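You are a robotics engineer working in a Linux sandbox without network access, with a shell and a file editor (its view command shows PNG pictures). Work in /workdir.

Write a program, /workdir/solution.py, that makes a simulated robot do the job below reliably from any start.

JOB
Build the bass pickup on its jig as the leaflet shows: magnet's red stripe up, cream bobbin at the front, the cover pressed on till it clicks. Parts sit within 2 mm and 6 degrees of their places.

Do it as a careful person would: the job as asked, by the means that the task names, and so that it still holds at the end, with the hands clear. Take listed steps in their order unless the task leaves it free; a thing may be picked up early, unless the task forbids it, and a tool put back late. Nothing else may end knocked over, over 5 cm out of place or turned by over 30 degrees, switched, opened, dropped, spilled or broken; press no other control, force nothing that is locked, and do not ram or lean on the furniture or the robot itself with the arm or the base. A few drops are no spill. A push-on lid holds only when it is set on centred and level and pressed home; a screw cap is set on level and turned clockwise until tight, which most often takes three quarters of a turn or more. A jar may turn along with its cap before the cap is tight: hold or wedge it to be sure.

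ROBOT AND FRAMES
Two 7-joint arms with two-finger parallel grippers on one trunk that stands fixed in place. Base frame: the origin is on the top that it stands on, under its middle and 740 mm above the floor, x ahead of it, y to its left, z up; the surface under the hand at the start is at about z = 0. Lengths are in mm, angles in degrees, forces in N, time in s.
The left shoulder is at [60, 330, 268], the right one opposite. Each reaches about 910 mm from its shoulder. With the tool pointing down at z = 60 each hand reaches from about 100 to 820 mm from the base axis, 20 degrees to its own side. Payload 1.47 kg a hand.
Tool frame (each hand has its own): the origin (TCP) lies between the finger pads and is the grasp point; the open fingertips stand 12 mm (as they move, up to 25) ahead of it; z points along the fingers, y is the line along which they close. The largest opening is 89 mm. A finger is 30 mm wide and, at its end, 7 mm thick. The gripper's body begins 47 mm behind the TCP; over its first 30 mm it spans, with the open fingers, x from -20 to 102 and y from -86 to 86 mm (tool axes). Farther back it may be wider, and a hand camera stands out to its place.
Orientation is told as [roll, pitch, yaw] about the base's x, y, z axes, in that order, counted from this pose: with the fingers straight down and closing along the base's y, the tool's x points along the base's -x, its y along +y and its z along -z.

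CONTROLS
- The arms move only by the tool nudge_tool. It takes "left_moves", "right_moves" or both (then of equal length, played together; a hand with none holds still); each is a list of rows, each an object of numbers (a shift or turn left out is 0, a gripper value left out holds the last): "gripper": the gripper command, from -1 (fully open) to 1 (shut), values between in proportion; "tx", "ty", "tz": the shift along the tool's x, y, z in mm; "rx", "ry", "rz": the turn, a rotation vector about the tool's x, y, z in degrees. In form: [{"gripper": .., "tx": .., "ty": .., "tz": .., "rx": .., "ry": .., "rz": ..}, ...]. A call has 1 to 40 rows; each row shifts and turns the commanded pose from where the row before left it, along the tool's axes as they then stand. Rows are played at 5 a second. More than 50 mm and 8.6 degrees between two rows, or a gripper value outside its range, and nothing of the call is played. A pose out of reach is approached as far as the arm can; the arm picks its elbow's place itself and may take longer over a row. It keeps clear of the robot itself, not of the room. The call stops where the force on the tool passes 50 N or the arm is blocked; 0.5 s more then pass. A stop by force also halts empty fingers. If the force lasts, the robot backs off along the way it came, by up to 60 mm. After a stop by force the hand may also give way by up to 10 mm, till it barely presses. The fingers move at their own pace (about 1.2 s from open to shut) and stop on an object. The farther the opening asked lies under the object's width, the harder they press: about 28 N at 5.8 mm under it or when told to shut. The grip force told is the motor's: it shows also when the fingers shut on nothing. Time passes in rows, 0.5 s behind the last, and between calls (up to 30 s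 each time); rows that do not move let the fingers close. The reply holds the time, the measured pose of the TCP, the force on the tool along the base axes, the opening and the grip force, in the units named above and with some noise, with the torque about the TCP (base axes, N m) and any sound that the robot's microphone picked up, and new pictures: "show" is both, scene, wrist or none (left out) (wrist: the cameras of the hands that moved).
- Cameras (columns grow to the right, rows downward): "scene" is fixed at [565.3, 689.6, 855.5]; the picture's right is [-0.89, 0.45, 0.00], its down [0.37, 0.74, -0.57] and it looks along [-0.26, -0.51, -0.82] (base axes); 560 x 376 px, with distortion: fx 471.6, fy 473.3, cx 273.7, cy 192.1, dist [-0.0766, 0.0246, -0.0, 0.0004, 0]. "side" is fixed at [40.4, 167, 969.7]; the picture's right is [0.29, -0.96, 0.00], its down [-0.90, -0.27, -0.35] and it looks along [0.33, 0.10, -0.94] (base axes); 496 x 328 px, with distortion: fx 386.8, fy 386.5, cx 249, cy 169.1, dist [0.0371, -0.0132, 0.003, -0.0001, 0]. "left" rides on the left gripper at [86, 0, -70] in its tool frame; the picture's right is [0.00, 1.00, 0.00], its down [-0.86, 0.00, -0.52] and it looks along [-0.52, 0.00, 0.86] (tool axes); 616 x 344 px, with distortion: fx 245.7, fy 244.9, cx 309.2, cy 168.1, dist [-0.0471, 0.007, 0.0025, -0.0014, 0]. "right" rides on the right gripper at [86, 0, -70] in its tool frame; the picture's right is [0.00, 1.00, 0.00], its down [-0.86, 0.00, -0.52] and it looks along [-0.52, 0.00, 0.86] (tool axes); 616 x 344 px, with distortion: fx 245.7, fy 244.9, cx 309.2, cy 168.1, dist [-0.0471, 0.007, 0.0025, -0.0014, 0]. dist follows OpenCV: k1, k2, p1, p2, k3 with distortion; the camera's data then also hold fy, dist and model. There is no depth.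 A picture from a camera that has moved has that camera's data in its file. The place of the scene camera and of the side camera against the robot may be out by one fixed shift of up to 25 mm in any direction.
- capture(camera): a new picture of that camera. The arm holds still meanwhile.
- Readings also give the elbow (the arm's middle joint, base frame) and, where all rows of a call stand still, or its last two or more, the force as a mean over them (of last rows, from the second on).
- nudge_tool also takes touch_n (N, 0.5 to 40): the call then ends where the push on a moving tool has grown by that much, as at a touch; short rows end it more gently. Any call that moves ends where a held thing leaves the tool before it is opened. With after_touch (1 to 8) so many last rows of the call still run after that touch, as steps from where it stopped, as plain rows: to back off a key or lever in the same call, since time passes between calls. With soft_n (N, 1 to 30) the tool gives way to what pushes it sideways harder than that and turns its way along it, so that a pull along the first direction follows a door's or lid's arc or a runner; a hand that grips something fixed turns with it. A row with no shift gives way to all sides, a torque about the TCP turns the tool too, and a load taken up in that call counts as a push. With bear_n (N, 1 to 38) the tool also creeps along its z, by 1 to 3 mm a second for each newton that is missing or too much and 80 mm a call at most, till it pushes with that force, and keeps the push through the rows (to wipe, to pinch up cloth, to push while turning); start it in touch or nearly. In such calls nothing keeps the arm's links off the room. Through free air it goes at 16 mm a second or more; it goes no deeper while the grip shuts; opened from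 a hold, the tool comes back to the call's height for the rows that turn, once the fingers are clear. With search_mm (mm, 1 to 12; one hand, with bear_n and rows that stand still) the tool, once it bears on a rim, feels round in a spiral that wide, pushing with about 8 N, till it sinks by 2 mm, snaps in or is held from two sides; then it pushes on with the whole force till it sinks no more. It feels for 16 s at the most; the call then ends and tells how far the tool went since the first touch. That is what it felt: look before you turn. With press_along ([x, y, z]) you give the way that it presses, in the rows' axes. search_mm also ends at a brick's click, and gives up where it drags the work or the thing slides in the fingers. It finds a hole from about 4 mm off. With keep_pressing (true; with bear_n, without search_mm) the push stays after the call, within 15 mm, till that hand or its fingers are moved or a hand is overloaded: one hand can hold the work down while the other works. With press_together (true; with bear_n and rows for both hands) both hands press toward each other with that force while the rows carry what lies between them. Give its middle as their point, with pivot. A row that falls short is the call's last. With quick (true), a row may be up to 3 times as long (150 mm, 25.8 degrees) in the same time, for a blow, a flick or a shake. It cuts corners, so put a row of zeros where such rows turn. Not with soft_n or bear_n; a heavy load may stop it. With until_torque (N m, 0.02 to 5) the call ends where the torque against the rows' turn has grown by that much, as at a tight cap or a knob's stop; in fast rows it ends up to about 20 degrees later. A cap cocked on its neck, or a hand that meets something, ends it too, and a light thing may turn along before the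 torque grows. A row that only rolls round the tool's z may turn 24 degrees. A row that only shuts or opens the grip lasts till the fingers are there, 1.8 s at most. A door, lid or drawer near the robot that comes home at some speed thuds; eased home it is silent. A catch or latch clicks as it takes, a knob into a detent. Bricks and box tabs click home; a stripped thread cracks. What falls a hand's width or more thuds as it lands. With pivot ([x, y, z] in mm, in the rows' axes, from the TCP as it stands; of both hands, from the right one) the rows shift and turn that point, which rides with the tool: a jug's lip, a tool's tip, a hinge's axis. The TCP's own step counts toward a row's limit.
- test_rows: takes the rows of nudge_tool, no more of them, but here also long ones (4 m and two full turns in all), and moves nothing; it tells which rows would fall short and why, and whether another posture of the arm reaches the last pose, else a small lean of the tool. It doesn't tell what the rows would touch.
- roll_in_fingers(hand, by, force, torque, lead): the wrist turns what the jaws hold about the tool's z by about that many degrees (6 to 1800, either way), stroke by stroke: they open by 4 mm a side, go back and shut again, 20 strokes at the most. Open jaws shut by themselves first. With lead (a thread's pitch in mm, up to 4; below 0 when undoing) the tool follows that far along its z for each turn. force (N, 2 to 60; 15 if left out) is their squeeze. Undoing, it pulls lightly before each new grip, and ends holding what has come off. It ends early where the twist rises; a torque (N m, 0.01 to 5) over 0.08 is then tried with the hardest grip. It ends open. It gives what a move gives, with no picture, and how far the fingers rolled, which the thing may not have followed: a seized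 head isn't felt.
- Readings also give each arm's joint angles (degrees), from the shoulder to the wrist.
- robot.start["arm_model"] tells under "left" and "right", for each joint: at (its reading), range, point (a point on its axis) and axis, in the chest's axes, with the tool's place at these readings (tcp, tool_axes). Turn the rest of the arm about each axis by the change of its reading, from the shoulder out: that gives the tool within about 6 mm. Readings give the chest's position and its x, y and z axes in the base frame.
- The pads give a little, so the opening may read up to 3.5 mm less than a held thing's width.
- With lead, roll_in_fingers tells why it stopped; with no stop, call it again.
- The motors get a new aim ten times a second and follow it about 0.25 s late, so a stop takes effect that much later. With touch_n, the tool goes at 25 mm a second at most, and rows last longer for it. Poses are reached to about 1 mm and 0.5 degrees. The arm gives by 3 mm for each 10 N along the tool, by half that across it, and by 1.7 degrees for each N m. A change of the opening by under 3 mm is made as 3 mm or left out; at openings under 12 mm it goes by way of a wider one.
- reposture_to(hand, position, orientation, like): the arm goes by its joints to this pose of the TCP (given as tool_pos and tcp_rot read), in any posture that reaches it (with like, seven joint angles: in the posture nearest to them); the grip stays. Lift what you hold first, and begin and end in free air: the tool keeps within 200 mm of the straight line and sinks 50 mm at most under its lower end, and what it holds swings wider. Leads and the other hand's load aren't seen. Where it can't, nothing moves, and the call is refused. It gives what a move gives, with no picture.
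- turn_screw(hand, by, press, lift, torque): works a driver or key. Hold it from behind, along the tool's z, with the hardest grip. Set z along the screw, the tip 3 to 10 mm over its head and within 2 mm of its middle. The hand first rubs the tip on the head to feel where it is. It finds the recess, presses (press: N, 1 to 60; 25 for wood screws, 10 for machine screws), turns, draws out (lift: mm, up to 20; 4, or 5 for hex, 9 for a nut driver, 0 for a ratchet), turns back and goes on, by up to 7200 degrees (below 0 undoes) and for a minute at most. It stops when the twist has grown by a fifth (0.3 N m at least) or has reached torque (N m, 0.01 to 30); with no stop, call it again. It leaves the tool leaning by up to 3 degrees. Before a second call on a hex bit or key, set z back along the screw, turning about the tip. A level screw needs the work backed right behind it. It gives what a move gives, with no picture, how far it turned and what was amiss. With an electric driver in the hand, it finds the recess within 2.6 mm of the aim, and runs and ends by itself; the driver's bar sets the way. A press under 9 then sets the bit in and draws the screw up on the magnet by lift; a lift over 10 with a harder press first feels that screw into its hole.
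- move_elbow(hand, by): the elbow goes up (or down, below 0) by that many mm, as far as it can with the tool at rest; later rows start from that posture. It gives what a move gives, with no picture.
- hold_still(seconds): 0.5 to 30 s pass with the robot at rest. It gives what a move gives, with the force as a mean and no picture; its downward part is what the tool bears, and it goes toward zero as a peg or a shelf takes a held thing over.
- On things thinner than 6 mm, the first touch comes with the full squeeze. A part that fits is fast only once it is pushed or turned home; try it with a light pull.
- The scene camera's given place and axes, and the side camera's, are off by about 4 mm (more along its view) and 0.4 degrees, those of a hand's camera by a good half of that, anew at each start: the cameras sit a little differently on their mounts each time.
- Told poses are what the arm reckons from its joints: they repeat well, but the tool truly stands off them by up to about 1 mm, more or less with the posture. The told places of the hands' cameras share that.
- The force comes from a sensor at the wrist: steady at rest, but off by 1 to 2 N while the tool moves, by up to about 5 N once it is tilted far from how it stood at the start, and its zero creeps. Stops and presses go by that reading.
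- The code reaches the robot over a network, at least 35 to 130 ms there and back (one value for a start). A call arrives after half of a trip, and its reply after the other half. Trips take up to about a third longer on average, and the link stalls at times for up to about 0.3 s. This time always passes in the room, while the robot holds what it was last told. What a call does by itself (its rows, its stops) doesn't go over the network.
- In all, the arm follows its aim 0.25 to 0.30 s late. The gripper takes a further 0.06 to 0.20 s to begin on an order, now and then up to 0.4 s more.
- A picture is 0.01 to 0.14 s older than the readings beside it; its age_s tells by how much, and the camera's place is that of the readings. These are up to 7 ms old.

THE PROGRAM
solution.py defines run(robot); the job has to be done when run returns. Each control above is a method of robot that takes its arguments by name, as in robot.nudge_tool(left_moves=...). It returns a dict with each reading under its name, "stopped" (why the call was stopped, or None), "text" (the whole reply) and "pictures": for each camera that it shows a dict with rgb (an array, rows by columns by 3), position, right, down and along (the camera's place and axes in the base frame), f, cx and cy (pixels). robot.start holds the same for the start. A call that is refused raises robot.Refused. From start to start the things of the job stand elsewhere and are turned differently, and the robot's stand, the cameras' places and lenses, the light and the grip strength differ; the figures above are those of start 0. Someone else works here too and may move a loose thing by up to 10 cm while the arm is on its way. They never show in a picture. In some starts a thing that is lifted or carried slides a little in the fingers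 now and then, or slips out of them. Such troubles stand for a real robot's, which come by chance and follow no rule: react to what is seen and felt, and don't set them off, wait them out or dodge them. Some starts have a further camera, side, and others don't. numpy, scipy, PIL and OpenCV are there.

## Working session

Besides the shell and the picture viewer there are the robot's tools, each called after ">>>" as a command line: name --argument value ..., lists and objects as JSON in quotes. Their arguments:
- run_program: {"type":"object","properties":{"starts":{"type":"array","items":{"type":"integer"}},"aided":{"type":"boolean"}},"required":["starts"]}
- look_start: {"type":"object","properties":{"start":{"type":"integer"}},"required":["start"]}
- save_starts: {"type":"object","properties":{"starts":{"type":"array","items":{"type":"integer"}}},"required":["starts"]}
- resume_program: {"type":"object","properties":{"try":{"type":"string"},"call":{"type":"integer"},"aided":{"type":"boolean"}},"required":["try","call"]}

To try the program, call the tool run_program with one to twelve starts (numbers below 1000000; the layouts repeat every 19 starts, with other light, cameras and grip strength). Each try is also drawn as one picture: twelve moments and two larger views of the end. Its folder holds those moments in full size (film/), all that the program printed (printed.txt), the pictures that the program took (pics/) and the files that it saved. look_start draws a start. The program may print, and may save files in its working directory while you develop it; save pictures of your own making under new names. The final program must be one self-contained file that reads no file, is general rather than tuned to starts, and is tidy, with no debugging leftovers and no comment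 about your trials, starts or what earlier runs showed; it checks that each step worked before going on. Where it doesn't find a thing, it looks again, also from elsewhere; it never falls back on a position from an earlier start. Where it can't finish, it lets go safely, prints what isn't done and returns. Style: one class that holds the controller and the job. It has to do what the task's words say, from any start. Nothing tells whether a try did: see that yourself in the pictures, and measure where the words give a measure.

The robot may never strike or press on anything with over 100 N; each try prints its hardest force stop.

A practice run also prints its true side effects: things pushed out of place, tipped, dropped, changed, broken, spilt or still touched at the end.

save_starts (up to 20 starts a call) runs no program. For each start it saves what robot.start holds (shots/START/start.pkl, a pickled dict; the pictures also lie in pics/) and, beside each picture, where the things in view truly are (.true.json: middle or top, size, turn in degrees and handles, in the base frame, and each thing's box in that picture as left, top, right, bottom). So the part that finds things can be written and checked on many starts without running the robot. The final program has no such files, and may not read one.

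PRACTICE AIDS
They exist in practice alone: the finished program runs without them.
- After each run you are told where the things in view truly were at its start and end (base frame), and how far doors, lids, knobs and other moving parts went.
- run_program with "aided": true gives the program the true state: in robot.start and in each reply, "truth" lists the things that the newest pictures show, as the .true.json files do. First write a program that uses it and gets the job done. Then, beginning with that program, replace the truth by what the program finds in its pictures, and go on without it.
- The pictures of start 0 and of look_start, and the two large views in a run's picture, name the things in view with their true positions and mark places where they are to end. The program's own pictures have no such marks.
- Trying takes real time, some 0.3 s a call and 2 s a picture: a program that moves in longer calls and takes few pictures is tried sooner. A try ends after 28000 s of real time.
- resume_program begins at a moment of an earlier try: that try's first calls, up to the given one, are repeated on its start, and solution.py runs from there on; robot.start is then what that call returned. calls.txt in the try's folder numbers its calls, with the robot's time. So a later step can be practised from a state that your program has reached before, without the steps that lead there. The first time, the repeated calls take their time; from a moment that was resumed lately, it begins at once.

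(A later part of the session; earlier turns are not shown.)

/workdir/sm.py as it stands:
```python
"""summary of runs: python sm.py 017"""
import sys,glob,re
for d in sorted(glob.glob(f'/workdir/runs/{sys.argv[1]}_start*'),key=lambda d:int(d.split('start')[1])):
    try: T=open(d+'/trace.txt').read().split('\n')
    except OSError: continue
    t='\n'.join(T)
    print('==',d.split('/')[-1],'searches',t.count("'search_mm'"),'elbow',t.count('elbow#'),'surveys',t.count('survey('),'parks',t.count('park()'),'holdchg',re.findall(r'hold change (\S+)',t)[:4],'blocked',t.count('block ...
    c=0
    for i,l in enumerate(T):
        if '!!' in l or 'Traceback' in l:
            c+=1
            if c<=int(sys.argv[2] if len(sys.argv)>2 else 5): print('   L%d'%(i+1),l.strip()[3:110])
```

>>> run_program --starts '[38,39,41,42,44,45,46,47,51,53,55,56]' --aided true

```text
start 38: the program ran to its end; ended at 770 s after 329 calls; force stops 0; side effects: none; picture: runs/021_start38/film.png
truly, at the start (base frame, mm): brass baseplate middle [306.0, 337.0, 9.0], turned 92.0 degrees; bar magnet middle [465.0, 210.0, 3.0], turned 51.0 degrees; cream bobbin middle [564.0, 228.0, 7.0], turned -124.0 degrees; black bobbin middle [532.0, 348.0, 7.0], turned -142.0 degrees; pole piece middle [263.0, 59.0, 13.0], turned 118.0 degrees; pole piece middle [203.0, 186.0, 13.0], turned 112.0 degrees; pole piece middle [68.0, 160.0, 13.0], turned 114.0 degrees; pole piece middle [350.0, 56.0, 13.0], turned -12.0 degrees; pole piece middle [514.0, 253.0, 13.0], turned 174.0 degrees; pole piece middle [435.0, 242.0, 5.0], turned 45.0 degrees; pole piece middle [214.0, 276.0, 13.0], turned -15.0 degrees; pole piece middle [390.0, 159.0, 13.0], turned 141.0 degrees; pickup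 cover middle [291.0, -16.0, 11.0], turned -154.0 degrees; leaflet middle [608.0, 16.0, 133.0], turned -146.0 degrees; magnet rest middle [424.0, 127.0, 5.0], turned -135.0 degrees; baseplate rest middle [456.0, 371.0, 6.0], turned -135.0 degrees
truly, at the end (base frame, mm): brass baseplate middle [354.0, 198.0, 29.0], turned 45.0 degrees; bar magnet middle [354.0, 197.0, 25.0], turned 45.0 degrees; cream bobbin middle [346.0, 206.0, 35.0], turned -135.0 degrees; black bobbin middle [362.0, 189.0, 35.0], turned -135.0 degrees; pole piece middle [263.0, 59.0, 13.0], turned 118.0 degrees; pole piece middle [274.0, 227.0, 5.0], turned 104.0 degrees; pole piece middle [68.0, 160.0, 13.0], turned 114.0 degrees; pole piece middle [352.0, 213.0, 35.0], turned 142.0 degrees; pole piece middle [347.0, 187.0, 46.0], turned -88.0 degrees; pole piece middle [435.0, 242.0, 5.0], turned 45.0 degrees; pole piece middle [366.0, 226.0, 35.0], turned 57.0 degrees; pole piece middle [390.0, 159.0, 13.0], turned 141.0 degrees; pickup cover middle [291.0, -16.0, 11.0], turned -154.0 degrees; magnet rest middle [424.0, 127.0, 5.0], turned -135.0 degrees; pole rack middle [191.0, 92.0, 7.0], turned -135.0 degrees; baseplate rest middle [456.0, 371.0, 6.0], turned -135.0 degrees
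15 setbacks; Stopped: too many setbacks. Not fitted: cover; poles in: 2 of 8.

start 39: the program ran to its end; ended at 773 s after 321 calls; force stops 0; side effects: none; picture: runs/021_start39/film.png
truly, at the start (base frame, mm): brass baseplate middle [623.0, 223.0, 9.0], turned -115.0 degrees; bar magnet middle [392.0, 135.0, 5.0], turned -22.0 degrees; cream bobbin middle [567.0, 253.0, 7.0], turned -148.0 degrees; black bobbin middle [535.0, 315.0, 7.0], turned -136.0 degrees; pole piece middle [349.0, -85.0, 13.0], turned -41.0 degrees; pole piece middle [466.0, 300.0, 13.0], turned -114.0 degrees; pole piece middle [482.0, 178.0, 13.0], turned 62.0 degrees; pole piece middle [525.0, 89.0, 13.0], turned -175.0 degrees; pole piece middle [261.0, 229.0, 13.0], turned 28.0 degrees; pole piece middle [233.0, 243.0, 13.0], turned -23.0 degrees; pole piece middle [200.0, -27.0, 13.0], turned -174.0 degrees; pole piece middle [342.0, 256.0, 13.0], turned -109.0 degrees; pickup cover middle [401.0, 2.0, 11.0], turned -155.0 degrees; leaflet middle [575.0, -54.0, 133.0], turned -135.0 degrees; magnet rest middle [414.0, 119.0, 5.0], turned -139.0 degrees; baseplate rest middle [456.0, 371.0, 6.0], turned -135.0 degrees
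truly, at the end (base frame, mm): brass baseplate middle [353.0, 198.0, 29.0], turned -135.0 degrees; bar magnet middle [353.0, 197.0, 25.0], turned 45.0 degrees; cream bobbin middle [345.0, 205.0, 35.0], turned -135.0 degrees; black bobbin middle [362.0, 189.0, 35.0], turned -135.0 degrees; pole piece middle [349.0, -85.0, 13.0], turned -41.0 degrees; pole piece middle [436.0, 328.0, 5.0], turned -109.0 degrees; pole piece middle [351.0, 212.0, 35.0], turned 123.0 degrees; pole piece middle [338.0, 198.0, 35.0], turned -146.0 degrees; pole piece middle [365.0, 226.0, 35.0], turned 101.0 degrees; pole piece middle [225.0, 296.0, 5.0], turned 140.0 degrees; pole piece middle [219.0, 239.0, 5.0], turned 163.0 degrees; pole piece middle [311.0, 228.0, 9.0], turned 161.0 degrees; pickup cover middle [401.0, 2.0, 11.0], turned -155.0 degrees; magnet rest middle [414.0, 118.0, 5.0], turned -139.0 degrees; baseplate rest middle [453.0, 382.0, 6.0], turned -144.0 degrees; duct tape middle [219.0, -446.0, 24.0], turned -115.0 degrees
11 setbacks; Stopped: too many setbacks. Not fitted: cover; poles in: 3 of 8.

start 41: the program ran to its end; ended at 1089 s after 507 calls; force stops 1, the hardest at 50 N; side effects: none; picture: runs/021_start41/film.png
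truly, at the start (base frame, mm): brass baseplate middle [509.0, 172.0, 17.0], turned 120.0 degrees; bar magnet middle [410.0, 129.0, 5.0], turned 151.0 degrees; cream bobbin middle [499.0, 227.0, 7.0], turned -128.0 degrees; black bobbin middle [492.0, 294.0, 7.0], turned -130.0 degrees; pole piece middle [102.0, 61.0, 13.0], turned -47.0 degrees; pole piece middle [245.0, 73.0, 5.0], turned 7.0 degrees; pole piece middle [157.0, 188.0, 13.0], turned 41.0 degrees; pole piece middle [215.0, 313.0, 13.0], turned -178.0 degrees; pole piece middle [190.0, -21.0, 13.0], turned 35.0 degrees; pole piece middle [419.0, 173.0, 13.0], turned 27.0 degrees; pole piece middle [226.0, 26.0, 13.0], turned 167.0 degrees; pole piece middle [46.0, 203.0, 13.0], turned -105.0 degrees; pickup cover middle [346.0, 71.0, 11.0], turned -173.0 degrees; leaflet middle [623.0, 4.0, 133.0], turned -138.0 degrees; baseplate rest middle [456.0, 371.0, 6.0], turned -135.0 degrees; magnet rest middle [438.0, 124.0, 5.0], turned -128.0 degrees
truly, at the end (base frame, mm): brass baseplate middle [354.0, 198.0, 29.0], turned 45.0 degrees; bar magnet middle [354.0, 197.0, 25.0], turned -135.0 degrees; cream bobbin middle [346.0, 206.0, 35.0], turned -135.0 degrees; black bobbin middle [549.0, 268.0, 11.0], turned 162.0 degrees; pole piece middle [102.0, 61.0, 13.0], turned -47.0 degrees; pole piece middle [245.0, 73.0, 5.0], turned 7.0 degrees; pole piece middle [157.0, 188.0, 13.0], turned 41.0 degrees; pole piece middle [215.0, 313.0, 13.0], turned -178.0 degrees; pole piece middle [190.0, -21.0, 13.0], turned 35.0 degrees; pole piece middle [419.0, 173.0, 13.0], turned 27.0 degrees; pole piece middle [226.0, 26.0, 13.0], turned 167.0 degrees; pole piece middle [46.0, 203.0, 13.0], turned -105.0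 degrees; pickup cover middle [346.0, 71.0, 11.0], turned -173.0 degrees; duct tape middle [219.0, -446.0, 24.0], turned -115.0 degrees
10 setbacks; Stopped: too many setbacks. Not fitted: black bobbin, cover; poles in: 0 of 8.

start 42: the program ran to its end; ended at 877 s after 333 calls; force stops 0; side effects: pu cover is still touched; picture: runs/021_start42/film.png
truly, at the start (base frame, mm): brass baseplate middle [605.0, 205.0, 9.0], turned -150.0 degrees; bar magnet middle [386.0, 67.0, 3.0], turned -58.0 degrees; cream bobbin middle [529.0, 235.0, 7.0], turned -132.0 degrees; black bobbin middle [542.0, 320.0, 7.0], turned 58.0 degrees; pole piece middle [232.0, 321.0, 13.0], turned 59.0 degrees; pole piece middle [457.0, 292.0, 13.0], turned 1.0 degrees; pole piece middle [284.0, 285.0, 13.0], turned 36.0 degrees; pole piece middle [390.0, -66.0, 13.0], turned 45.0 degrees; pole piece middle [56.0, 57.0, 13.0], turned 159.0 degrees; pole piece middle [494.0, 165.0, 13.0], turned 122.0 degrees; pole piece middle [313.0, 230.0, 13.0], turned 124.0 degrees; pole piece middle [376.0, 10.0, 13.0], turned -112.0 degrees; pickup cover middle [267.0, -47.0, 11.0], turned -137.0 degrees; leaflet middle [572.0, -64.0, 133.0], turned -135.0 degrees; magnet rest middle [424.0, 127.0, 5.0], turned -135.0 degrees; baseplate rest middle [456.0, 371.0, 6.0], turned -135.0 degrees
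truly, at the end (base frame, mm): brass baseplate middle [354.0, 198.0, 29.0], turned -135.0 degrees; bar magnet middle [354.0, 198.0, 25.0], turned 45.0 degrees; cream bobbin middle [345.0, 207.0, 35.0], turned -135.0 degrees; black bobbin middle [362.0, 190.0, 35.0], turned 45.0 degrees; pole piece middle [232.0, 321.0, 13.0], turned 59.0 degrees; pole piece middle [457.0, 292.0, 13.0], turned 1.0 degrees; pole piece middle [284.0, 285.0, 13.0], turned 36.0 degrees; pole piece middle [390.0, -66.0, 13.0], turned 45.0 degrees; pole piece middle [56.0, 57.0, 13.0], turned 159.0 degrees; pole piece middle [494.0, 165.0, 13.0], turned 122.0 degrees; pole piece middle [313.0, 230.0, 13.0], turned 124.0 degrees; pole piece middle [376.0, 10.0, 13.0], turned -112.0 degrees; pickup cover middle [307.0, 48.0, 57.0], turned 30.0 degrees; pole rack middle [191.0, 92.0, 7.0], turned -135.0 degrees; magnet rest middle [424.0, 127.0, 5.0], turned -135.0 degrees; leaflet middle [572.0, -64.0, 133.0], turned -135.0 degrees
6 setbacks; ended early

start 44: the program ran to its end; ended at 609 s after 308 calls; force stops 0; side effects: pu cover is still touched; picture: runs/021_start44/film.png
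truly, at the start (base frame, mm): brass baseplate middle [177.0, -43.0, 17.0], turned 76.0 degrees; bar magnet middle [431.0, -272.0, 3.0], turned -173.0 degrees; cream bobbin middle [329.0, -60.0, 7.0], turned -60.0 degrees; black bobbin middle [197.0, -96.0, 7.0], turned -94.0 degrees; pole piece middle [380.0, -148.0, 13.0], turned 6.0 degrees; pole piece middle [368.0, -365.0, 13.0], turned -76.0 degrees; pole piece middle [432.0, -204.0, 13.0], turned 73.0 degrees; pole piece middle [171.0, -248.0, 13.0], turned 67.0 degrees; pole piece middle [178.0, -178.0, 13.0], turned 36.0 degrees; pole piece middle [176.0, -573.0, 13.0], turned 176.0 degrees; pole piece middle [154.0, -492.0, 13.0], turned 163.0 degrees; pole piece middle [291.0, -153.0, 13.0], turned 136.0 degrees; pickup cover middle [328.0, -431.0, 11.0], turned 5.0 degrees; leaflet middle [604.0, -223.0, 133.0], turned -93.0 degrees; pole rack middle [220.0, -450.0, 7.0], turned -90.0 degrees; magnet rest middle [360.0, -260.0, 5.0], turned -90.0 degrees
truly, at the end (base frame, mm): brass baseplate middle [260.0, -260.0, 29.0], turned 90.0 degrees; bar magnet middle [260.0, -260.0, 25.0], turned -90.0 degrees; cream bobbin middle [248.0, -260.0, 35.0], turned -89.0 degrees; black bobbin middle [272.0, -259.0, 35.0], turned -90.0 degrees; pole piece middle [380.0, -148.0, 13.0], turned 6.0 degrees; pole piece middle [368.0, -365.0, 13.0], turned -76.0 degrees; pole piece middle [432.0, -204.0, 13.0], turned 73.0 degrees; pole piece middle [171.0, -248.0, 13.0], turned 67.0 degrees; pole piece middle [178.0, -178.0, 13.0], turned 36.0 degrees; pole piece middle [176.0, -573.0, 13.0], turned 176.0 degrees; pole piece middle [154.0, -492.0, 13.0], turned 163.0 degrees; pole piece middle [291.0, -153.0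, 13.0], turned 136.0 degrees; pickup cover middle [381.0, -515.0, 56.0], turned 30.0 degrees; pole rack middle [220.0, -450.0, 7.0], turned -90.0 degrees; magnet rest middle [360.0, -260.0, 5.0], turned -90.0 degrees; tape measure middle [620.0, 610.0, 33.0], turned -50.0 degrees
4 setbacks; ended early

start 45: the program ran to its end; ended at 518 s after 219 calls; force stops 0; side effects: none; picture: runs/021_start45/film.png
truly, at the start (base frame, mm): brass baseplate middle [331.0, 348.0, 9.0], turned 137.0 degrees; bar magnet middle [495.0, 213.0, 3.0], turned 84.0 degrees; cream bobbin middle [551.0, 188.0, 7.0], turned -104.0 degrees; black bobbin middle [484.0, 288.0, 7.0], turned 45.0 degrees; pole piece middle [367.0, -18.0, 13.0], turned 100.0 degrees; pole piece middle [217.0, 6.0, 13.0], turned 12.0 degrees; pole piece middle [262.0, -16.0, 13.0], turned -137.0 degrees; pole piece middle [312.0, 246.0, 13.0], turned -120.0 degrees; pole piece middle [217.0, 335.0, 13.0], turned 100.0 degrees; pole piece middle [247.0, 166.0, 13.0], turned -79.0 degrees; pole piece middle [157.0, 246.0, 13.0], turned 54.0 degrees; pole piece middle [234.0, 212.0, 13.0], turned 115.0 degrees; pickup cover middle [331.0, 70.0, 11.0], turned -7.0 degrees; leaflet middle [611.0, 5.0, 133.0], turned -139.0 degrees; baseplate rest middle [456.0, 371.0, 6.0], turned -135.0 degrees; magnet rest middle [424.0, 127.0, 5.0], turned -135.0 degrees
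truly, at the end (base frame, mm): brass baseplate middle [353.0, 198.0, 29.0], turned 45.0 degrees; bar magnet middle [353.0, 199.0, 25.0], turned -135.0 degrees; cream bobbin middle [345.0, 207.0, 35.0], turned 45.0 degrees; black bobbin middle [361.0, 190.0, 35.0], turned 45.0 degrees; pole piece middle [367.0, -18.0, 13.0], turned 100.0 degrees; pole piece middle [217.0, 6.0, 13.0], turned 12.0 degrees; pole piece middle [262.0, -16.0, 13.0], turned -137.0 degrees; pole piece middle [312.0, 246.0, 13.0], turned -120.0 degrees; pole piece middle [217.0, 335.0, 13.0], turned 100.0 degrees; pole piece middle [266.0, 198.0, 5.0], turned -118.0 degrees; pole piece middle [157.0, 246.0, 13.0], turned 54.0 degrees; pole piece middle [365.0, 227.0, 35.0], turned -163.0 degrees; pickup cover middle [331.0, 70.0, 11.0], turned -7.0 degrees; pole rack middle [191.0, 92.0, 7.0], turned -135.0 degrees; magnet rest middle [424.0, 127.0, 5.0], turned -135.0 degrees; duct tape middle [219.0, -446.0, 24.0], turned -115.0 degrees
8 setbacks; Stopped: too many setbacks. Not fitted: cover; poles in: 1 of 8.

start 46: the program ran to its end; ended at 670 s after 270 calls; force stops 0; side effects: pu cover is still touched; picture: runs/021_start46/film.png
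truly, at the start (base frame, mm): brass baseplate middle [268.0, 131.0, 16.0], turned -1.0 degrees; bar magnet middle [358.0, 101.0, 9.0], turned 128.0 degrees; cream bobbin middle [133.0, 155.0, 7.0], turned 31.0 degrees; black bobbin middle [143.0, 40.0, 7.0], turned -18.0 degrees; pole piece middle [514.0, 29.0, 13.0], turned -150.0 degrees; pole piece middle [242.0, 229.0, 13.0], turned -98.0 degrees; pole piece middle [625.0, 131.0, 13.0], turned -106.0 degrees; pole piece middle [603.0, -96.0, 13.0], turned -75.0 degrees; pole piece middle [260.0, -104.0, 13.0], turned 42.0 degrees; pole piece middle [387.0, -114.0, 13.0], turned 68.0 degrees; pole piece middle [589.0, 11.0, 13.0], turned 34.0 degrees; pole piece middle [350.0, -143.0, 13.0], turned 168.0 degrees; pickup cover middle [470.0, 156.0, 11.0], turned -18.0 degrees; leaflet middle [396.0, 367.0, 133.0], turned 0.0 degrees; pole rack middle [500.0, -30.0, 7.0], turned 0.0 degrees; magnet rest middle [319.0, 129.0, 5.0], turned 1.0 degrees
truly, at the end (base frame, mm): brass baseplate middle [310.0, 10.0, 29.0], turned 0.0 degrees; bar magnet middle [311.0, 10.0, 25.0], turned -180.0 degrees; cream bobbin middle [310.0, -2.0, 35.0], turned 0.0 degrees; black bobbin middle [310.0, 22.0, 35.0], turned 0.0 degrees; pole piece middle [514.0, 29.0, 13.0], turned -150.0 degrees; pole piece middle [242.0, 229.0, 13.0], turned -98.0 degrees; pole piece middle [625.0, 131.0, 13.0], turned -106.0 degrees; pole piece middle [603.0, -96.0, 13.0], turned -75.0 degrees; pole piece middle [260.0, -104.0, 13.0], turned 42.0 degrees; pole piece middle [387.0, -114.0, 13.0], turned 68.0 degrees; pole piece middle [589.0, 11.0, 13.0], turned 34.0 degrees; pole piece middle [350.0, -143.0, 13.0], turned 168.0 degrees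; pickup cover middle [475.0, -185.0, 56.0], turned 90.0 degrees; pole rack middle [500.0, -30.0, 7.0], turned 0.0 degrees; leaflet middle [396.0, 367.0, 133.0], turned 0.0 degrees; magnet rest middle [318.0, 129.0, 5.0], turned 0.0 degrees
4 setbacks; ended early

start 47: the program ran to its end; ended at 636 s after 274 calls; force stops 0; side effects: none; picture: runs/021_start47/film.png
truly, at the start (base frame, mm): brass baseplate middle [595.0, 334.0, 9.0], turned 138.0 degrees; bar magnet middle [468.0, 180.0, 3.0], turned -11.0 degrees; cream bobbin middle [580.0, 193.0, 7.0], turned -114.0 degrees; black bobbin middle [531.0, 237.0, 7.0], turned 45.0 degrees; pole piece middle [421.0, 300.0, 13.0], turned -77.0 degrees; pole piece middle [331.0, -73.0, 13.0], turned -157.0 degrees; pole piece middle [176.0, 179.0, 13.0], turned -113.0 degrees; pole piece middle [372.0, 108.0, 13.0], turned 69.0 degrees; pole piece middle [333.0, 87.0, 13.0], turned 61.0 degrees; pole piece middle [248.0, 212.0, 13.0], turned 80.0 degrees; pole piece middle [275.0, 241.0, 13.0], turned -12.0 degrees; pole piece middle [106.0, 47.0, 13.0], turned -147.0 degrees; pickup cover middle [444.0, 54.0, 11.0], turned -134.0 degrees; leaflet middle [606.0, -21.0, 133.0], turned -138.0 degrees; magnet rest middle [424.0, 127.0, 5.0], turned -135.0 degrees; baseplate rest middle [456.0, 371.0, 6.0], turned -135.0 degrees
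truly, at the end (base frame, mm): brass baseplate middle [354.0, 198.0, 29.0], turned 45.0 degrees; bar magnet middle [354.0, 197.0, 25.0], turned 45.0 degrees; cream bobbin middle [346.0, 206.0, 35.0], turned -135.0 degrees; black bobbin middle [362.0, 189.0, 35.0], turned 45.0 degrees; pole piece middle [352.0, 213.0, 35.0], turned -54.0 degrees; pole piece middle [331.0, -73.0, 13.0], turned -157.0 degrees; pole piece middle [176.0, 179.0, 13.0], turned -113.0 degrees; pole piece middle [372.0, 108.0, 13.0], turned 69.0 degrees; pole piece middle [333.0, 87.0, 13.0], turned 61.0 degrees; pole piece middle [357.0, 286.0, 5.0], turned -2.0 degrees; pole piece middle [366.0, 226.0, 35.0], turned 58.0 degrees; pole piece middle [106.0, 47.0, 13.0], turned -147.0 degrees; pickup cover middle [444.0, 54.0, 11.0], turned -134.0 degrees; baseplate rest middle [456.0, 371.0, 6.0], turned -135.0 degrees; magnet rest middle [424.0, 127.0, 5.0], turned -135.0 degrees; duct tape middle [219.0, -445.0, 24.0], turned -115.0 degrees
11 setbacks; Stopped: too many setbacks. Not fitted: cover; poles in: 1 of 8.

start 51: the program ran to its end; ended at 582 s after 257 calls; force stops 0; side effects: pu cover is still touched; picture: runs/021_start51/film.png
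truly, at the start (base frame, mm): brass baseplate middle [271.0, 306.0, 18.0], turned -139.0 degrees; bar magnet middle [367.0, 95.0, 3.0], turned -75.0 degrees; cream bobbin middle [536.0, 203.0, 7.0], turned 157.0 degrees; black bobbin middle [475.0, 351.0, 7.0], turned -116.0 degrees; pole piece middle [301.0, 238.0, 13.0], turned 55.0 degrees; pole piece middle [442.0, 185.0, 13.0], turned 143.0 degrees; pole piece middle [437.0, 53.0, 13.0], turned -16.0 degrees; pole piece middle [491.0, 146.0, 13.0], turned 137.0 degrees; pole piece middle [84.0, 147.0, 13.0], turned 103.0 degrees; pole piece middle [238.0, 204.0, 13.0], turned -103.0 degrees; pole piece middle [399.0, 31.0, 13.0], turned 118.0 degrees; pickup cover middle [248.0, -28.0, 11.0], turned 168.0 degrees; baseplate rest middle [315.0, 348.0, 6.0], turned -117.0 degrees; magnet rest middle [424.0, 127.0, 5.0], turned -135.0 degrees; leaflet middle [628.0, 9.0, 133.0], turned -138.0 degrees; pole rack middle [191.0, 92.0, 7.0], turned -135.0 degrees
truly, at the end (base frame, mm): brass baseplate middle [354.0, 198.0, 29.0], turned -135.0 degrees; bar magnet middle [353.0, 198.0, 25.0], turned 45.0 degrees; cream bobbin middle [345.0, 207.0, 35.0], turned -135.0 degrees; black bobbin middle [362.0, 190.0, 35.0], turned -135.0 degrees; pole piece middle [301.0, 238.0, 13.0], turned 55.0 degrees; pole piece middle [442.0, 185.0, 13.0], turned 143.0 degrees; pole piece middle [71.0, 66.0, 13.0], turned -115.0 degrees; pole piece middle [437.0, 53.0, 13.0], turned -16.0 degrees; pole piece middle [491.0, 146.0, 13.0], turned 137.0 degrees; pole piece middle [84.0, 147.0, 13.0], turned 103.0 degrees; pole piece middle [238.0, 204.0, 13.0], turned -103.0 degrees; pole piece middle [399.0, 31.0, 13.0], turned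 118.0 degrees; pickup cover middle [308.0, 33.0, 56.0], turned -150.0 degrees; pole rack middle [191.0, 92.0, 7.0], turned -135.0 degrees; magnet rest middle [424.0, 127.0, 5.0], turned -135.0 degrees; duct tape middle [219.0, -446.0, 24.0], turned -115.0 degrees
4 setbacks; ended early

start 53: the program ran to its end; ended at 601 s after 247 calls; force stops 0; side effects: pu cover is still touched; picture: runs/021_start53/film.png
truly, at the start (base frame, mm): brass baseplate middle [560.0, -89.0, 9.0], turned 75.0 degrees; bar magnet middle [341.0, -108.0, 13.0], turned 152.0 degrees; cream bobbin middle [477.0, -156.0, 7.0], turned -161.0 degrees; black bobbin middle [477.0, -93.0, 7.0], turned -161.0 degrees; pole piece middle [145.0, -45.0, 13.0], turned 4.0 degrees; pole piece middle [167.0, 102.0, 13.0], turned -176.0 degrees; pole piece middle [326.0, 84.0, 13.0], turned 148.0 degrees; pole piece middle [205.0, -35.0, 13.0], turned -174.0 degrees; pole piece middle [281.0, 178.0, 13.0], turned -8.0 degrees; pole piece middle [425.0, 53.0, 13.0], turned -128.0 degrees; pole piece middle [244.0, 48.0, 13.0], turned -83.0 degrees; pickup cover middle [232.0, -118.0, 11.0], turned 148.0 degrees; leaflet middle [359.0, -310.0, 133.0], turned -175.0 degrees; magnet rest middle [340.0, -110.0, 5.0], turned 180.0 degrees; baseplate rest middle [535.0, 40.0, 6.0], turned 180.0 degrees; pole rack middle [150.0, 30.0, 7.0], turned 180.0 degrees
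truly, at the end (base frame, mm): brass baseplate middle [340.0, -10.0, 29.0], turned 0.0 degrees; bar magnet middle [340.0, -11.0, 25.0], turned -180.0 degrees; cream bobbin middle [340.0, 2.0, 35.0], turned -180.0 degrees; black bobbin middle [341.0, -22.0, 35.0], turned -180.0 degrees; pole piece middle [145.0, -45.0, 13.0], turned 4.0 degrees; pole piece middle [77.0, -57.0, 13.0], turned 26.0 degrees; pole piece middle [167.0, 102.0, 13.0], turned -176.0 degrees; pole piece middle [326.0, 84.0, 13.0], turned 148.0 degrees; pole piece middle [205.0, -35.0, 13.0], turned -174.0 degrees; pole piece middle [281.0, 178.0, 13.0], turned -8.0 degrees; pole piece middle [425.0, 53.0, 13.0], turned -128.0 degrees; pole piece middle [244.0, 48.0, 13.0], turned -83.0 degrees; pickup cover middle [399.0, 155.0, 56.0], turned 90.0 degrees; baseplate rest middle [535.0, 40.0, 6.0], turned 180.0 degrees; leaflet middle [359.0, -310.0, 133.0], turned -175.0 degrees; magnet rest middle [340.0, -110.0, 5.0], turned -180.0 degrees
4 setbacks; ended early

start 55: the program ran to its end; ended at 822 s after 333 calls; force stops 0; side effects: pu cover is still touched; picture: runs/021_start55/film.png
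truly, at the start (base frame, mm): brass baseplate middle [233.0, 276.0, 9.0], turned -73.0 degrees; bar magnet middle [406.0, 110.0, 13.0], turned -172.0 degrees; cream bobbin middle [487.0, 153.0, 7.0], turned 71.0 degrees; black bobbin middle [491.0, 287.0, 7.0], turned -128.0 degrees; pole piece middle [195.0, -103.0, 13.0], turned 164.0 degrees; pole piece middle [142.0, 171.0, 13.0], turned 107.0 degrees; pole piece middle [62.0, 61.0, 13.0], turned -11.0 degrees; pole piece middle [373.0, 278.0, 13.0], turned 157.0 degrees; pole piece middle [145.0, -41.0, 13.0], turned -40.0 degrees; pole piece middle [313.0, 42.0, 13.0], turned -48.0 degrees; pole piece middle [313.0, -152.0, 13.0], turned -151.0 degrees; pickup cover middle [255.0, -14.0, 11.0], turned -135.0 degrees; leaflet middle [548.0, -52.0, 133.0], turned -134.0 degrees; magnet rest middle [385.0, 103.0, 5.0], turned -145.0 degrees; baseplate rest middle [421.0, 336.0, 6.0], turned -135.0 degrees; pole rack middle [156.0, 57.0, 7.0], turned -135.0 degrees
truly, at the end (base frame, mm): brass baseplate middle [318.0, 163.0, 29.0], turned -135.0 degrees; bar magnet middle [318.0, 162.0, 25.0], turned -134.0 degrees; cream bobbin middle [310.0, 171.0, 35.0], turned -135.0 degrees; black bobbin middle [327.0, 155.0, 35.0], turned -135.0 degrees; pole piece middle [247.0, 54.0, 13.0], turned 47.0 degrees; pole piece middle [195.0, -103.0, 13.0], turned 164.0 degrees; pole piece middle [142.0, 171.0, 13.0], turned 107.0 degrees; pole piece middle [62.0, 61.0, 13.0], turned -11.0 degrees; pole piece middle [373.0, 278.0, 13.0], turned 157.0 degrees; pole piece middle [145.0, -41.0, 13.0], turned -40.0 degrees; pole piece middle [313.0, 42.0, 13.0], turned -48.0 degrees; pole piece middle [313.0, -152.0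, 13.0], turned -151.0 degrees; pickup cover middle [498.0, 207.0, 56.0], turned -90.0 degrees; baseplate rest middle [421.0, 336.0, 6.0], turned -135.0 degrees; magnet rest middle [385.0, 103.0, 5.0], turned -145.0 degrees; leaflet middle [548.0, -52.0, 133.0], turned -134.0 degrees
5 setbacks; ended early

start 56: the program ran to its end; ended at 670 s after 285 calls; force stops 0; side effects: none; picture: runs/021_start56/film.png
truly, at the start (base frame, mm): brass baseplate middle [64.0, -104.0, 9.0], turned -4.0 degrees; bar magnet middle [398.0, 140.0, 3.0], turned -70.0 degrees; cream bobbin middle [221.0, 181.0, 7.0], turned 7.0 degrees; black bobbin middle [171.0, 53.0, 7.0], turned 6.0 degrees; pole piece middle [362.0, -245.0, 13.0], turned -170.0 degrees; pole piece middle [257.0, 78.0, 13.0], turned -160.0 degrees; pole piece middle [496.0, -211.0, 13.0], turned -115.0 degrees; pole piece middle [351.0, 73.0, 13.0], turned -163.0 degrees; pole piece middle [419.0, 44.0, 13.0], turned 120.0 degrees; pole piece middle [310.0, 217.0, 13.0], turned 7.0 degrees; pole piece middle [340.0, -77.0, 13.0], turned 68.0 degrees; pole piece middle [431.0, 30.0, 5.0], turned 33.0 degrees; pickup cover middle [491.0, 179.0, 11.0], turned 173.0 degrees; leaflet middle [384.0, 349.0, 133.0], turned 0.0 degrees; magnet rest middle [310.0, 110.0, 5.0], turned 0.0 degrees; pole rack middle [500.0, -30.0, 7.0], turned 0.0 degrees
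truly, at the end (base frame, mm): brass baseplate middle [310.0, 10.0, 29.0], turned 0.0 degrees; bar magnet middle [310.0, 11.0, 25.0], turned 180.0 degrees; cream bobbin middle [310.0, -1.0, 35.0], turned 0.0 degrees; black bobbin middle [310.0, 22.0, 35.0], turned 0.0 degrees; pole piece middle [362.0, -245.0, 13.0], turned -170.0 degrees; pole piece middle [329.0, -134.0, 13.0], turned 129.0 degrees; pole piece middle [496.0, -211.0, 13.0], turned -115.0 degrees; pole piece middle [301.0, -1.0, 35.0], turned 76.0 degrees; pole piece middle [419.0, 44.0, 13.0], turned 120.0 degrees; pole piece middle [310.0, 217.0, 13.0], turned 7.0 degrees; pole piece middle [282.0, -1.0, 35.0], turned 32.0 degrees; pole piece middle [431.0, 30.0, 5.0], turned 33.0 degrees; pickup cover middle [491.0, 179.0, 11.0], turned 173.0 degrees; magnet rest middle [310.0, 110.0, 5.0], turned 0.0 degrees; leaflet middle [384.0, 349.0, 133.0], turned 0.0 degrees; pole rack middle [500.0, -30.0, 7.0], turned 0.0 degrees
9 setbacks; Stopped: too many setbacks. Not fitted: cover; poles in: 2 of 8.
```

```bash
cd /workdir; python sm.py 021 0; grep -E "MODE|DROP|TURNED|!!|untwist" runs/021_start{42,44,46,51,53,55}/trace.txt | grep -v "made to" | sed 's#runs/021_start##; s#/trace.txt##' | cut -c1-150
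```

```text
== 021_start38 searches 2 elbow 14 surveys 2 parks 1 holdchg [] blocked 0 #327 t768 r2121
== 021_start39 searches 1 elbow 4 surveys 4 parks 1 holdchg [] blocked 0 #319 t770 r1972
== 021_start41 searches 0 elbow 16 surveys 19 parks 4 holdchg [] blocked 0 #505 t1085 r2881
== 021_start42 searches 0 elbow 7 surveys 8 parks 1 holdchg [] blocked 0 #328 t866 r2381
== 021_start44 searches 1 elbow 16 surveys 4 parks 1 holdchg [] blocked 0 #303 t598 r1667
== 021_start45 searches 2 elbow 5 surveys 1 parks 1 holdchg [] blocked 0 #217 t515 r1457
== 021_start46 searches 0 elbow 4 surveys 5 parks 1 holdchg [] blocked 0 #265 t660 r1832
== 021_start47 searches 0 elbow 8 surveys 3 parks 1 holdchg [] blocked 0 #272 t633 r1674
== 021_start51 searches 1 elbow 6 surveys 4 parks 1 holdchg [] blocked 0 #252 t570 r1615
== 021_start53 searches 1 elbow 2 surveys 3 parks 1 holdchg [] blocked 0 #242 t590 r1709
== 021_start55 searches 1 elbow 6 surveys 6 parks 1 holdchg [] blocked 0 #328 t811 r2229
== 021_start56 searches 1 elbow 2 surveys 2 parks 1 holdchg ['[-0.0,-0.7,-2.1,-3.3,-0.1,-0.1]'] blocked 0 #283 t667 r1882
42:MODE parts
42: DROP magnet: [-167.0,-90.0,3.0] tilt 180 z[0.0, 6.0]
42:   !! the fingers met something beside the upturned magnet #78 t215 r567
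42: TURNED upturned magnet: [-198.0,-186.0,3.0] tilt 180 z[0.0, 6.0]
42: TURNED upturned magnet: [-244.0,-209.0,3.0] tilt 0 z[0.0, 6.0]
42: DROP cream bobbin: [-192.0,-164.0,7.0] tilt 0 z[0.0, 13.0]
42: DROP black bobbin: [-278.0,85.0,11.0] tilt 90 z[0.0, 23.0]
42:  !! the black bobbin could not be measured #225 t623 r1676
42: TURNED bobbin on its side: [-187.0,113.0,7.0] tilt 180 z[0.0, 13.0]
42: DROP cover: [138.0,75.0,11.0] tilt 0 z[0.0, 22.0]
44:MODE parts
44: DROP magnet: [340.0,131.0,3.0] tilt 0 z[0.0, 6.0]
44: DROP cream bobbin: [-153.0,180.0,7.0] tilt 180 z[0.0, 13.0]
44: DROP black bobbin: 
44: DROP cover: [255.0,120.0,11.0] tilt 0 z[0.0, 22.0]
46:MODE parts
46: DROP magnet: [200.0,-270.0,3.0] tilt 180 z[0.0, 6.0]
46: TURNED upturned magnet: [165.0,-166.0,3.0] tilt 180 z[0.0, 6.0]
46: TURNED upturned magnet: [193.0,-182.0,3.0] tilt 0 z[0.0, 6.0]
46: DROP cream bobbin: [74.0,-261.0,7.0] tilt 0 z[0.0, 13.0]
46: DROP black bobbin: 
46: DROP cover: [165.0,-195.0,11.0] tilt 0 z[0.0, 22.0]
51:MODE parts
51: DROP magnet: [-176.0,160.0,3.0] tilt 0 z[0.0, 6.0]
51: DROP cream bobbin: [-178.0,114.0,7.0] tilt 0 z[0.0, 13.0]
51:  untwist#129 [-59.6, 41.3, 81.5, 111.5, -44.8, 68.6, -104.4] -> [23.9, -28.4, 0.3, 146.8, 0.3, 61.5, -0.4]
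51: DROP black bobbin: 
51: DROP cover: [148.0,85.0,11.0] tilt 0 z[0.0, 22.0]
53:MODE parts
53: DROP magnet: [-60.0,-179.0,3.0] tilt 0 z[0.0, 6.0]
53: DROP cream bobbin: [-114.0,-169.0,7.0] tilt 0 z[0.0, 13.0]
53: DROP black bobbin: 
53: DROP cover: [-60.0,-164.0,11.0] tilt 0 z[0.0, 22.0]
55:MODE parts
55: DROP magnet: 
55: TURNED upturned magnet: 
55:   !! the fingers met something beside the upturned magnet #97 t253 r667
55: TURNED upturned magnet: [-310.0,-74.0,3.0] tilt 180 z[0.0, 6.0]
55: TURNED upturned magnet: [-319.0,-41.0,3.0] tilt 0 z[0.0, 6.0]
55: DROP cream bobbin: [-97.0,61.0,7.0] tilt 0 z[0.0, 13.0]
55: DROP black bobbin: 
55:  untwist#253 [146.3, -12.9, -138.7, 116.0, -10.5, 54.7, 142.8] -> [33.2, -31.6, -0.3, 149.1, -0.2, 62.5, -0.2]
55: DROP cover: [-158.0,97.0,11.0] tilt 0 z[0.0, 22.0]
```

```bash
cd /workdir && grep -E "DROP|STRAY|!!" runs/021_start{38,45,56}/trace.txt | grep -v "made to" | sed 's#runs/021_start##; s#/trace.txt##' | cut -c1-190 | head -70
```

```text
38:  DROP pole at [-8.6,-11.0,97.4]: [35.0,-77.0,5.0] tilt 90 z[-1.0, 11.0]; [-89.0,27.0,5.0] tilt 90 z[-1.0, 10.0]
38:  STRAY ('pole', '[-35.4,-35.3,46.5,0.0,0.0,135.0]', 0.44) filled [0] seem [4, 7] truth: [35.0,-77.0,5.0] tilt 90 z[-1.0, 11.0]; [-89.0,27.0,5.0] tilt 90 z[-1.0, 10.0]
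38:   !! the pole is not between the fingers #146 t342 r1022
38:  STRAY ('pole', '[-5.7,-32.5,31.5,0.0,0.0,135.0]', 0.39) filled [0] seem [4, 7] truth: [35.0,-77.0,5.0] tilt 90 z[-1.0, 11.0]; [-89.0,27.0,5.0] tilt 90 z[-1.0, 10.0]
38:   !! the pole is not between the fingers #158 t370 r1093
38:  STRAY ('pole', '[-6.6,26.4,21.5,0.0,0.0,135.0]', 0.41) filled [0] seem [4, 7] truth: [35.0,-77.0,5.0] tilt 90 z[-1.0, 11.0]; [-89.0,27.0,5.0] tilt 90 z[-1.0, 10.0]
38:   !! the pole is not between the fingers #171 t398 r1160
38:  STRAY ('pole', '[-15.4,-22.8,46.5,0.0,0.0,135.0]', 0.46) filled [0] seem [4, 7] truth: [35.0,-77.0,5.0] tilt 90 z[-1.0, 11.0]; [-89.0,27.0,5.0] tilt 90 z[-1.0, 10.0]
38:   !! the pole is not between the fingers #183 t428 r1236
38:  STRAY ('pole', '[-2.8,24.0,11.5,0.0,0.0,135.0]', 0.41) filled [0] seem [4, 5, 6, 7] truth: [35.0,-77.0,5.0] tilt 90 z[-1.0, 11.0]; [-89.0,27.0,5.0] tilt 90 z[-1.0, 10.0]
38:   !! the fingers met something beside the pole #194 t456 r1307
38:  STRAY ('pole', '[43.8,-12.8,11.5,0.0,0.0,135.0]', 0.42) filled [0] seem [4, 5, 6, 7] truth: [35.0,-77.0,5.0] tilt 90 z[-1.0, 11.0]; [-89.0,27.0,5.0] tilt 90 z[-1.0, 10.0]
38:   !! the fingers met something beside the pole #205 t483 r1371
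38:  STRAY None filled [0] seem [4, 5, 6, 7] truth: [35.0,-77.0,5.0] tilt 90 z[-1.0, 11.0]; [-89.0,27.0,5.0] tilt 90 z[-1.0, 10.0]
38:  DROP pole at [10.3,-11.3,97.8]: [35.0,-77.0,5.0] tilt 90 z[-1.0, 11.0]; [11.0,3.0,46.0] tilt 90 z[41.0, 51.0]; [-89.0,27.0,5.0] tilt 90 z[-1.0, 10.0]
38:   !! the left hand did not get where it was sent #258 t602 r1716
38:  STRAY ('lying pole', '[17.5,1.5,36.5,0.0,0.0,-78.0]', 0.57) filled [0, 1] seem [4, 5, 6, 7] truth: [35.0,-77.0,5.0] tilt 90 z[-1.0, 11.0]; [11.0,3.0,46.0] tilt 90 z[41.0, 51.0]; [-89.0,
38:   !! the fingers met something beside the lying pole #272 t635 r1795
38:  STRAY ('lying pole', '[17.5,1.5,36.5,0.0,0.0,-69.0]', 0.61) filled [0, 1] seem [4, 5, 6, 7] truth: [35.0,-77.0,5.0] tilt 90 z[-1.0, 11.0]; [11.0,3.0,46.0] tilt 90 z[40.0, 51.0]; [-89.0,
38:   !! the fingers met something beside the lying pole #283 t662 r1859
38:  STRAY ('lying pole', '[18.0,1.0,36.5,0.0,0.0,-78.0]', 0.6) filled [0, 1] seem [4, 5, 6, 7] truth: [35.0,-77.0,5.0] tilt 90 z[-1.0, 11.0]; [11.0,3.0,46.0] tilt 90 z[40.0, 51.0]; [-89.0,2
38:   !! the fingers met something beside the lying pole #294 t689 r1911
38:  STRAY ('lying pole', '[17.5,1.5,36.5,0.0,0.0,-69.0]', 0.59) filled [0, 1] seem [4, 5, 6, 7] truth: [35.0,-77.0,5.0] tilt 90 z[-1.0, 11.0]; [11.0,3.0,46.0] tilt 90 z[40.0, 51.0]; [-89.0,
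38:   !! the fingers met something beside the lying pole #305 t716 r1972
38:  STRAY ('lying pole', '[17.5,1.5,36.5,0.0,0.0,-78.0]', 0.6) filled [0, 1] seem [4, 5, 6, 7] truth: [35.0,-77.0,5.0] tilt 90 z[-1.0, 11.0]; [11.0,3.0,46.0] tilt 90 z[40.0, 51.0]; [-89.0,2
38:   !! the fingers met something beside the lying pole #316 t742 r2038
38:  STRAY ('lying pole', '[17.0,2.1,36.5,0.0,0.0,-69.0]', 0.58) filled [0, 1] seem [4, 5, 6, 7] truth: [35.0,-77.0,5.0] tilt 90 z[-1.0, 11.0]; [12.0,3.0,46.0] tilt 90 z[40.0, 51.0]; [-89.0,
38:   !! the fingers met something beside the lying pole #327 t768 r2121
45:  DROP pole at [-0.4,-15.1,96.1]: [62.0,-62.0,5.0] tilt 90 z[-1.0, 11.0]
45:  STRAY ('pole', '[66.0,-43.9,41.5,0.0,0.0,135.0]', 0.55) filled [0] seem [3] truth: [62.0,-62.0,5.0] tilt 90 z[-1.0, 11.0]
45:   !! the pole is not between the fingers #143 t342 r1065
45:  STRAY ('pole', '[64.8,-43.7,41.5,0.0,0.0,135.0]', 0.56) filled [0] seem [3] truth: [62.0,-62.0,5.0] tilt 90 z[-1.0, 11.0]
45:   !! the pole is not between the fingers #155 t370 r1140
45:  STRAY ('pole', '[64.8,-43.7,41.5,0.0,0.0,135.0]', 0.55) filled [0] seem [3, 7] truth: [62.0,-62.0,5.0] tilt 90 z[-1.0, 11.0]
45:   !! the pole is not between the fingers #168 t401 r1208
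45:  STRAY ('pole', '[65.5,-43.0,41.5,0.0,0.0,135.0]', 0.55) filled [0] seem [3, 7] truth: [62.0,-62.0,5.0] tilt 90 z[-1.0, 11.0]
45:   !! the pole is not between the fingers #180 t429 r1268
45:  STRAY ('pole', '[65.7,-43.2,46.5,0.0,0.0,135.0]', 0.56) filled [0] seem [3, 7] truth: [62.0,-62.0,5.0] tilt 90 z[-1.0, 11.0]
45:   !! the pole is not between the fingers #193 t458 r1330
45:  STRAY ('pole', '[64.7,-43.2,41.5,0.0,0.0,135.0]', 0.55) filled [0] seem [3, 7] truth: [62.0,-62.0,5.0] tilt 90 z[-1.0, 11.0]
45:   !! the pole is not between the fingers #205 t486 r1392
45:  STRAY ('pole', '[65.7,-43.2,46.5,0.0,0.0,135.0]', 0.55) filled [0] seem [3, 7] truth: [62.0,-62.0,5.0] tilt 90 z[-1.0, 11.0]
45:   !! the pole is not between the fingers #217 t515 r1457
56:  DROP pole at [3.0,6.5,97.2]: [3.0,3.0,54.0] tilt 0 z[41.0, 66.0]; [122.0,22.0,5.0] tilt 90 z[-1.0, 10.0]
56:  STRAY ('pole', '[2.3,2.0,41.5,0.0,0.0,0.4]', 0.7) filled [0] seem [] truth: [3.0,3.0,54.0] tilt 0 z[41.0, 66.0]; [122.0,22.0,5.0] tilt 90 z[-1.0, 10.0]
56:  STRAY None filled [0] seem [] truth: [122.0,22.0,5.0] tilt 90 z[-1.0, 10.0]
56:  DROP pole at [2.8,-2.2,97.3]: [3.0,-2.0,54.0] tilt 0 z[41.0, 66.0]; [122.0,22.0,5.0] tilt 90 z[-1.0, 10.0]
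56:  STRAY ('pole', '[1.3,-3.0,41.5,0.0,0.0,0.4]', 0.64) filled [0, 1] seem [] truth: [3.0,-2.0,54.0] tilt 0 z[41.0, 66.0]; [122.0,22.0,5.0] tilt 90 z[-1.0, 10.0]
56:  STRAY ('pole', '[-18.2,-11.1,16.5,0.0,0.0,0.4]', 0.47) filled [0, 1] seem [] truth: [122.0,22.0,5.0] tilt 90 z[-1.0, 10.0]
56:   !! the fingers met something beside the pole #215 t501 r1459
56:  STRAY ('pole', '[-18.2,-10.1,16.5,0.0,0.0,0.4]', 0.45) filled [0, 1] seem [] truth: [122.0,22.0,5.0] tilt 90 z[-1.0, 10.0]
56:   !! the fingers met something beside the pole #227 t532 r1538
56:  STRAY ('pole', '[-17.9,-10.1,16.5,0.0,0.0,0.4]', 0.46) filled [0, 1] seem [] truth: [122.0,22.0,5.0] tilt 90 z[-1.0, 10.0]
56:   !! the fingers met something beside the pole #238 t558 r1618
56:  STRAY ('pole', '[-18.2,-10.1,16.5,0.0,0.0,0.4]', 0.45) filled [0, 1] seem [] truth: [122.0,22.0,5.0] tilt 90 z[-1.0, 10.0]
56:   !! the fingers met something beside the pole #249 t586 r1692
56:  STRAY ('pole', '[-18.2,-10.1,16.5,0.0,0.0,0.4]', 0.43) filled [0, 1] seem [7] truth: [122.0,22.0,5.0] tilt 90 z[-1.0, 10.0]
56:   !! the fingers met something beside the pole #260 t613 r1765
56:  STRAY ('pole', '[-18.2,-10.8,16.5,0.0,0.0,0.4]', 0.44) filled [0, 1] seem [7] truth: [122.0,22.0,5.0] tilt 90 z[-1.0, 10.0]
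56:   !! the fingers met something beside the pole #271 t640 r1832
56:  STRAY ('pole', '[2.7,43.3,46.5,0.0,0.0,0.4]', 0.49) filled [0, 1] seem [7] truth: [122.0,22.0,5.0] tilt 90 z[-1.0, 10.0]
56:   !! the pole is not between the fingers #283 t667 r1882
```

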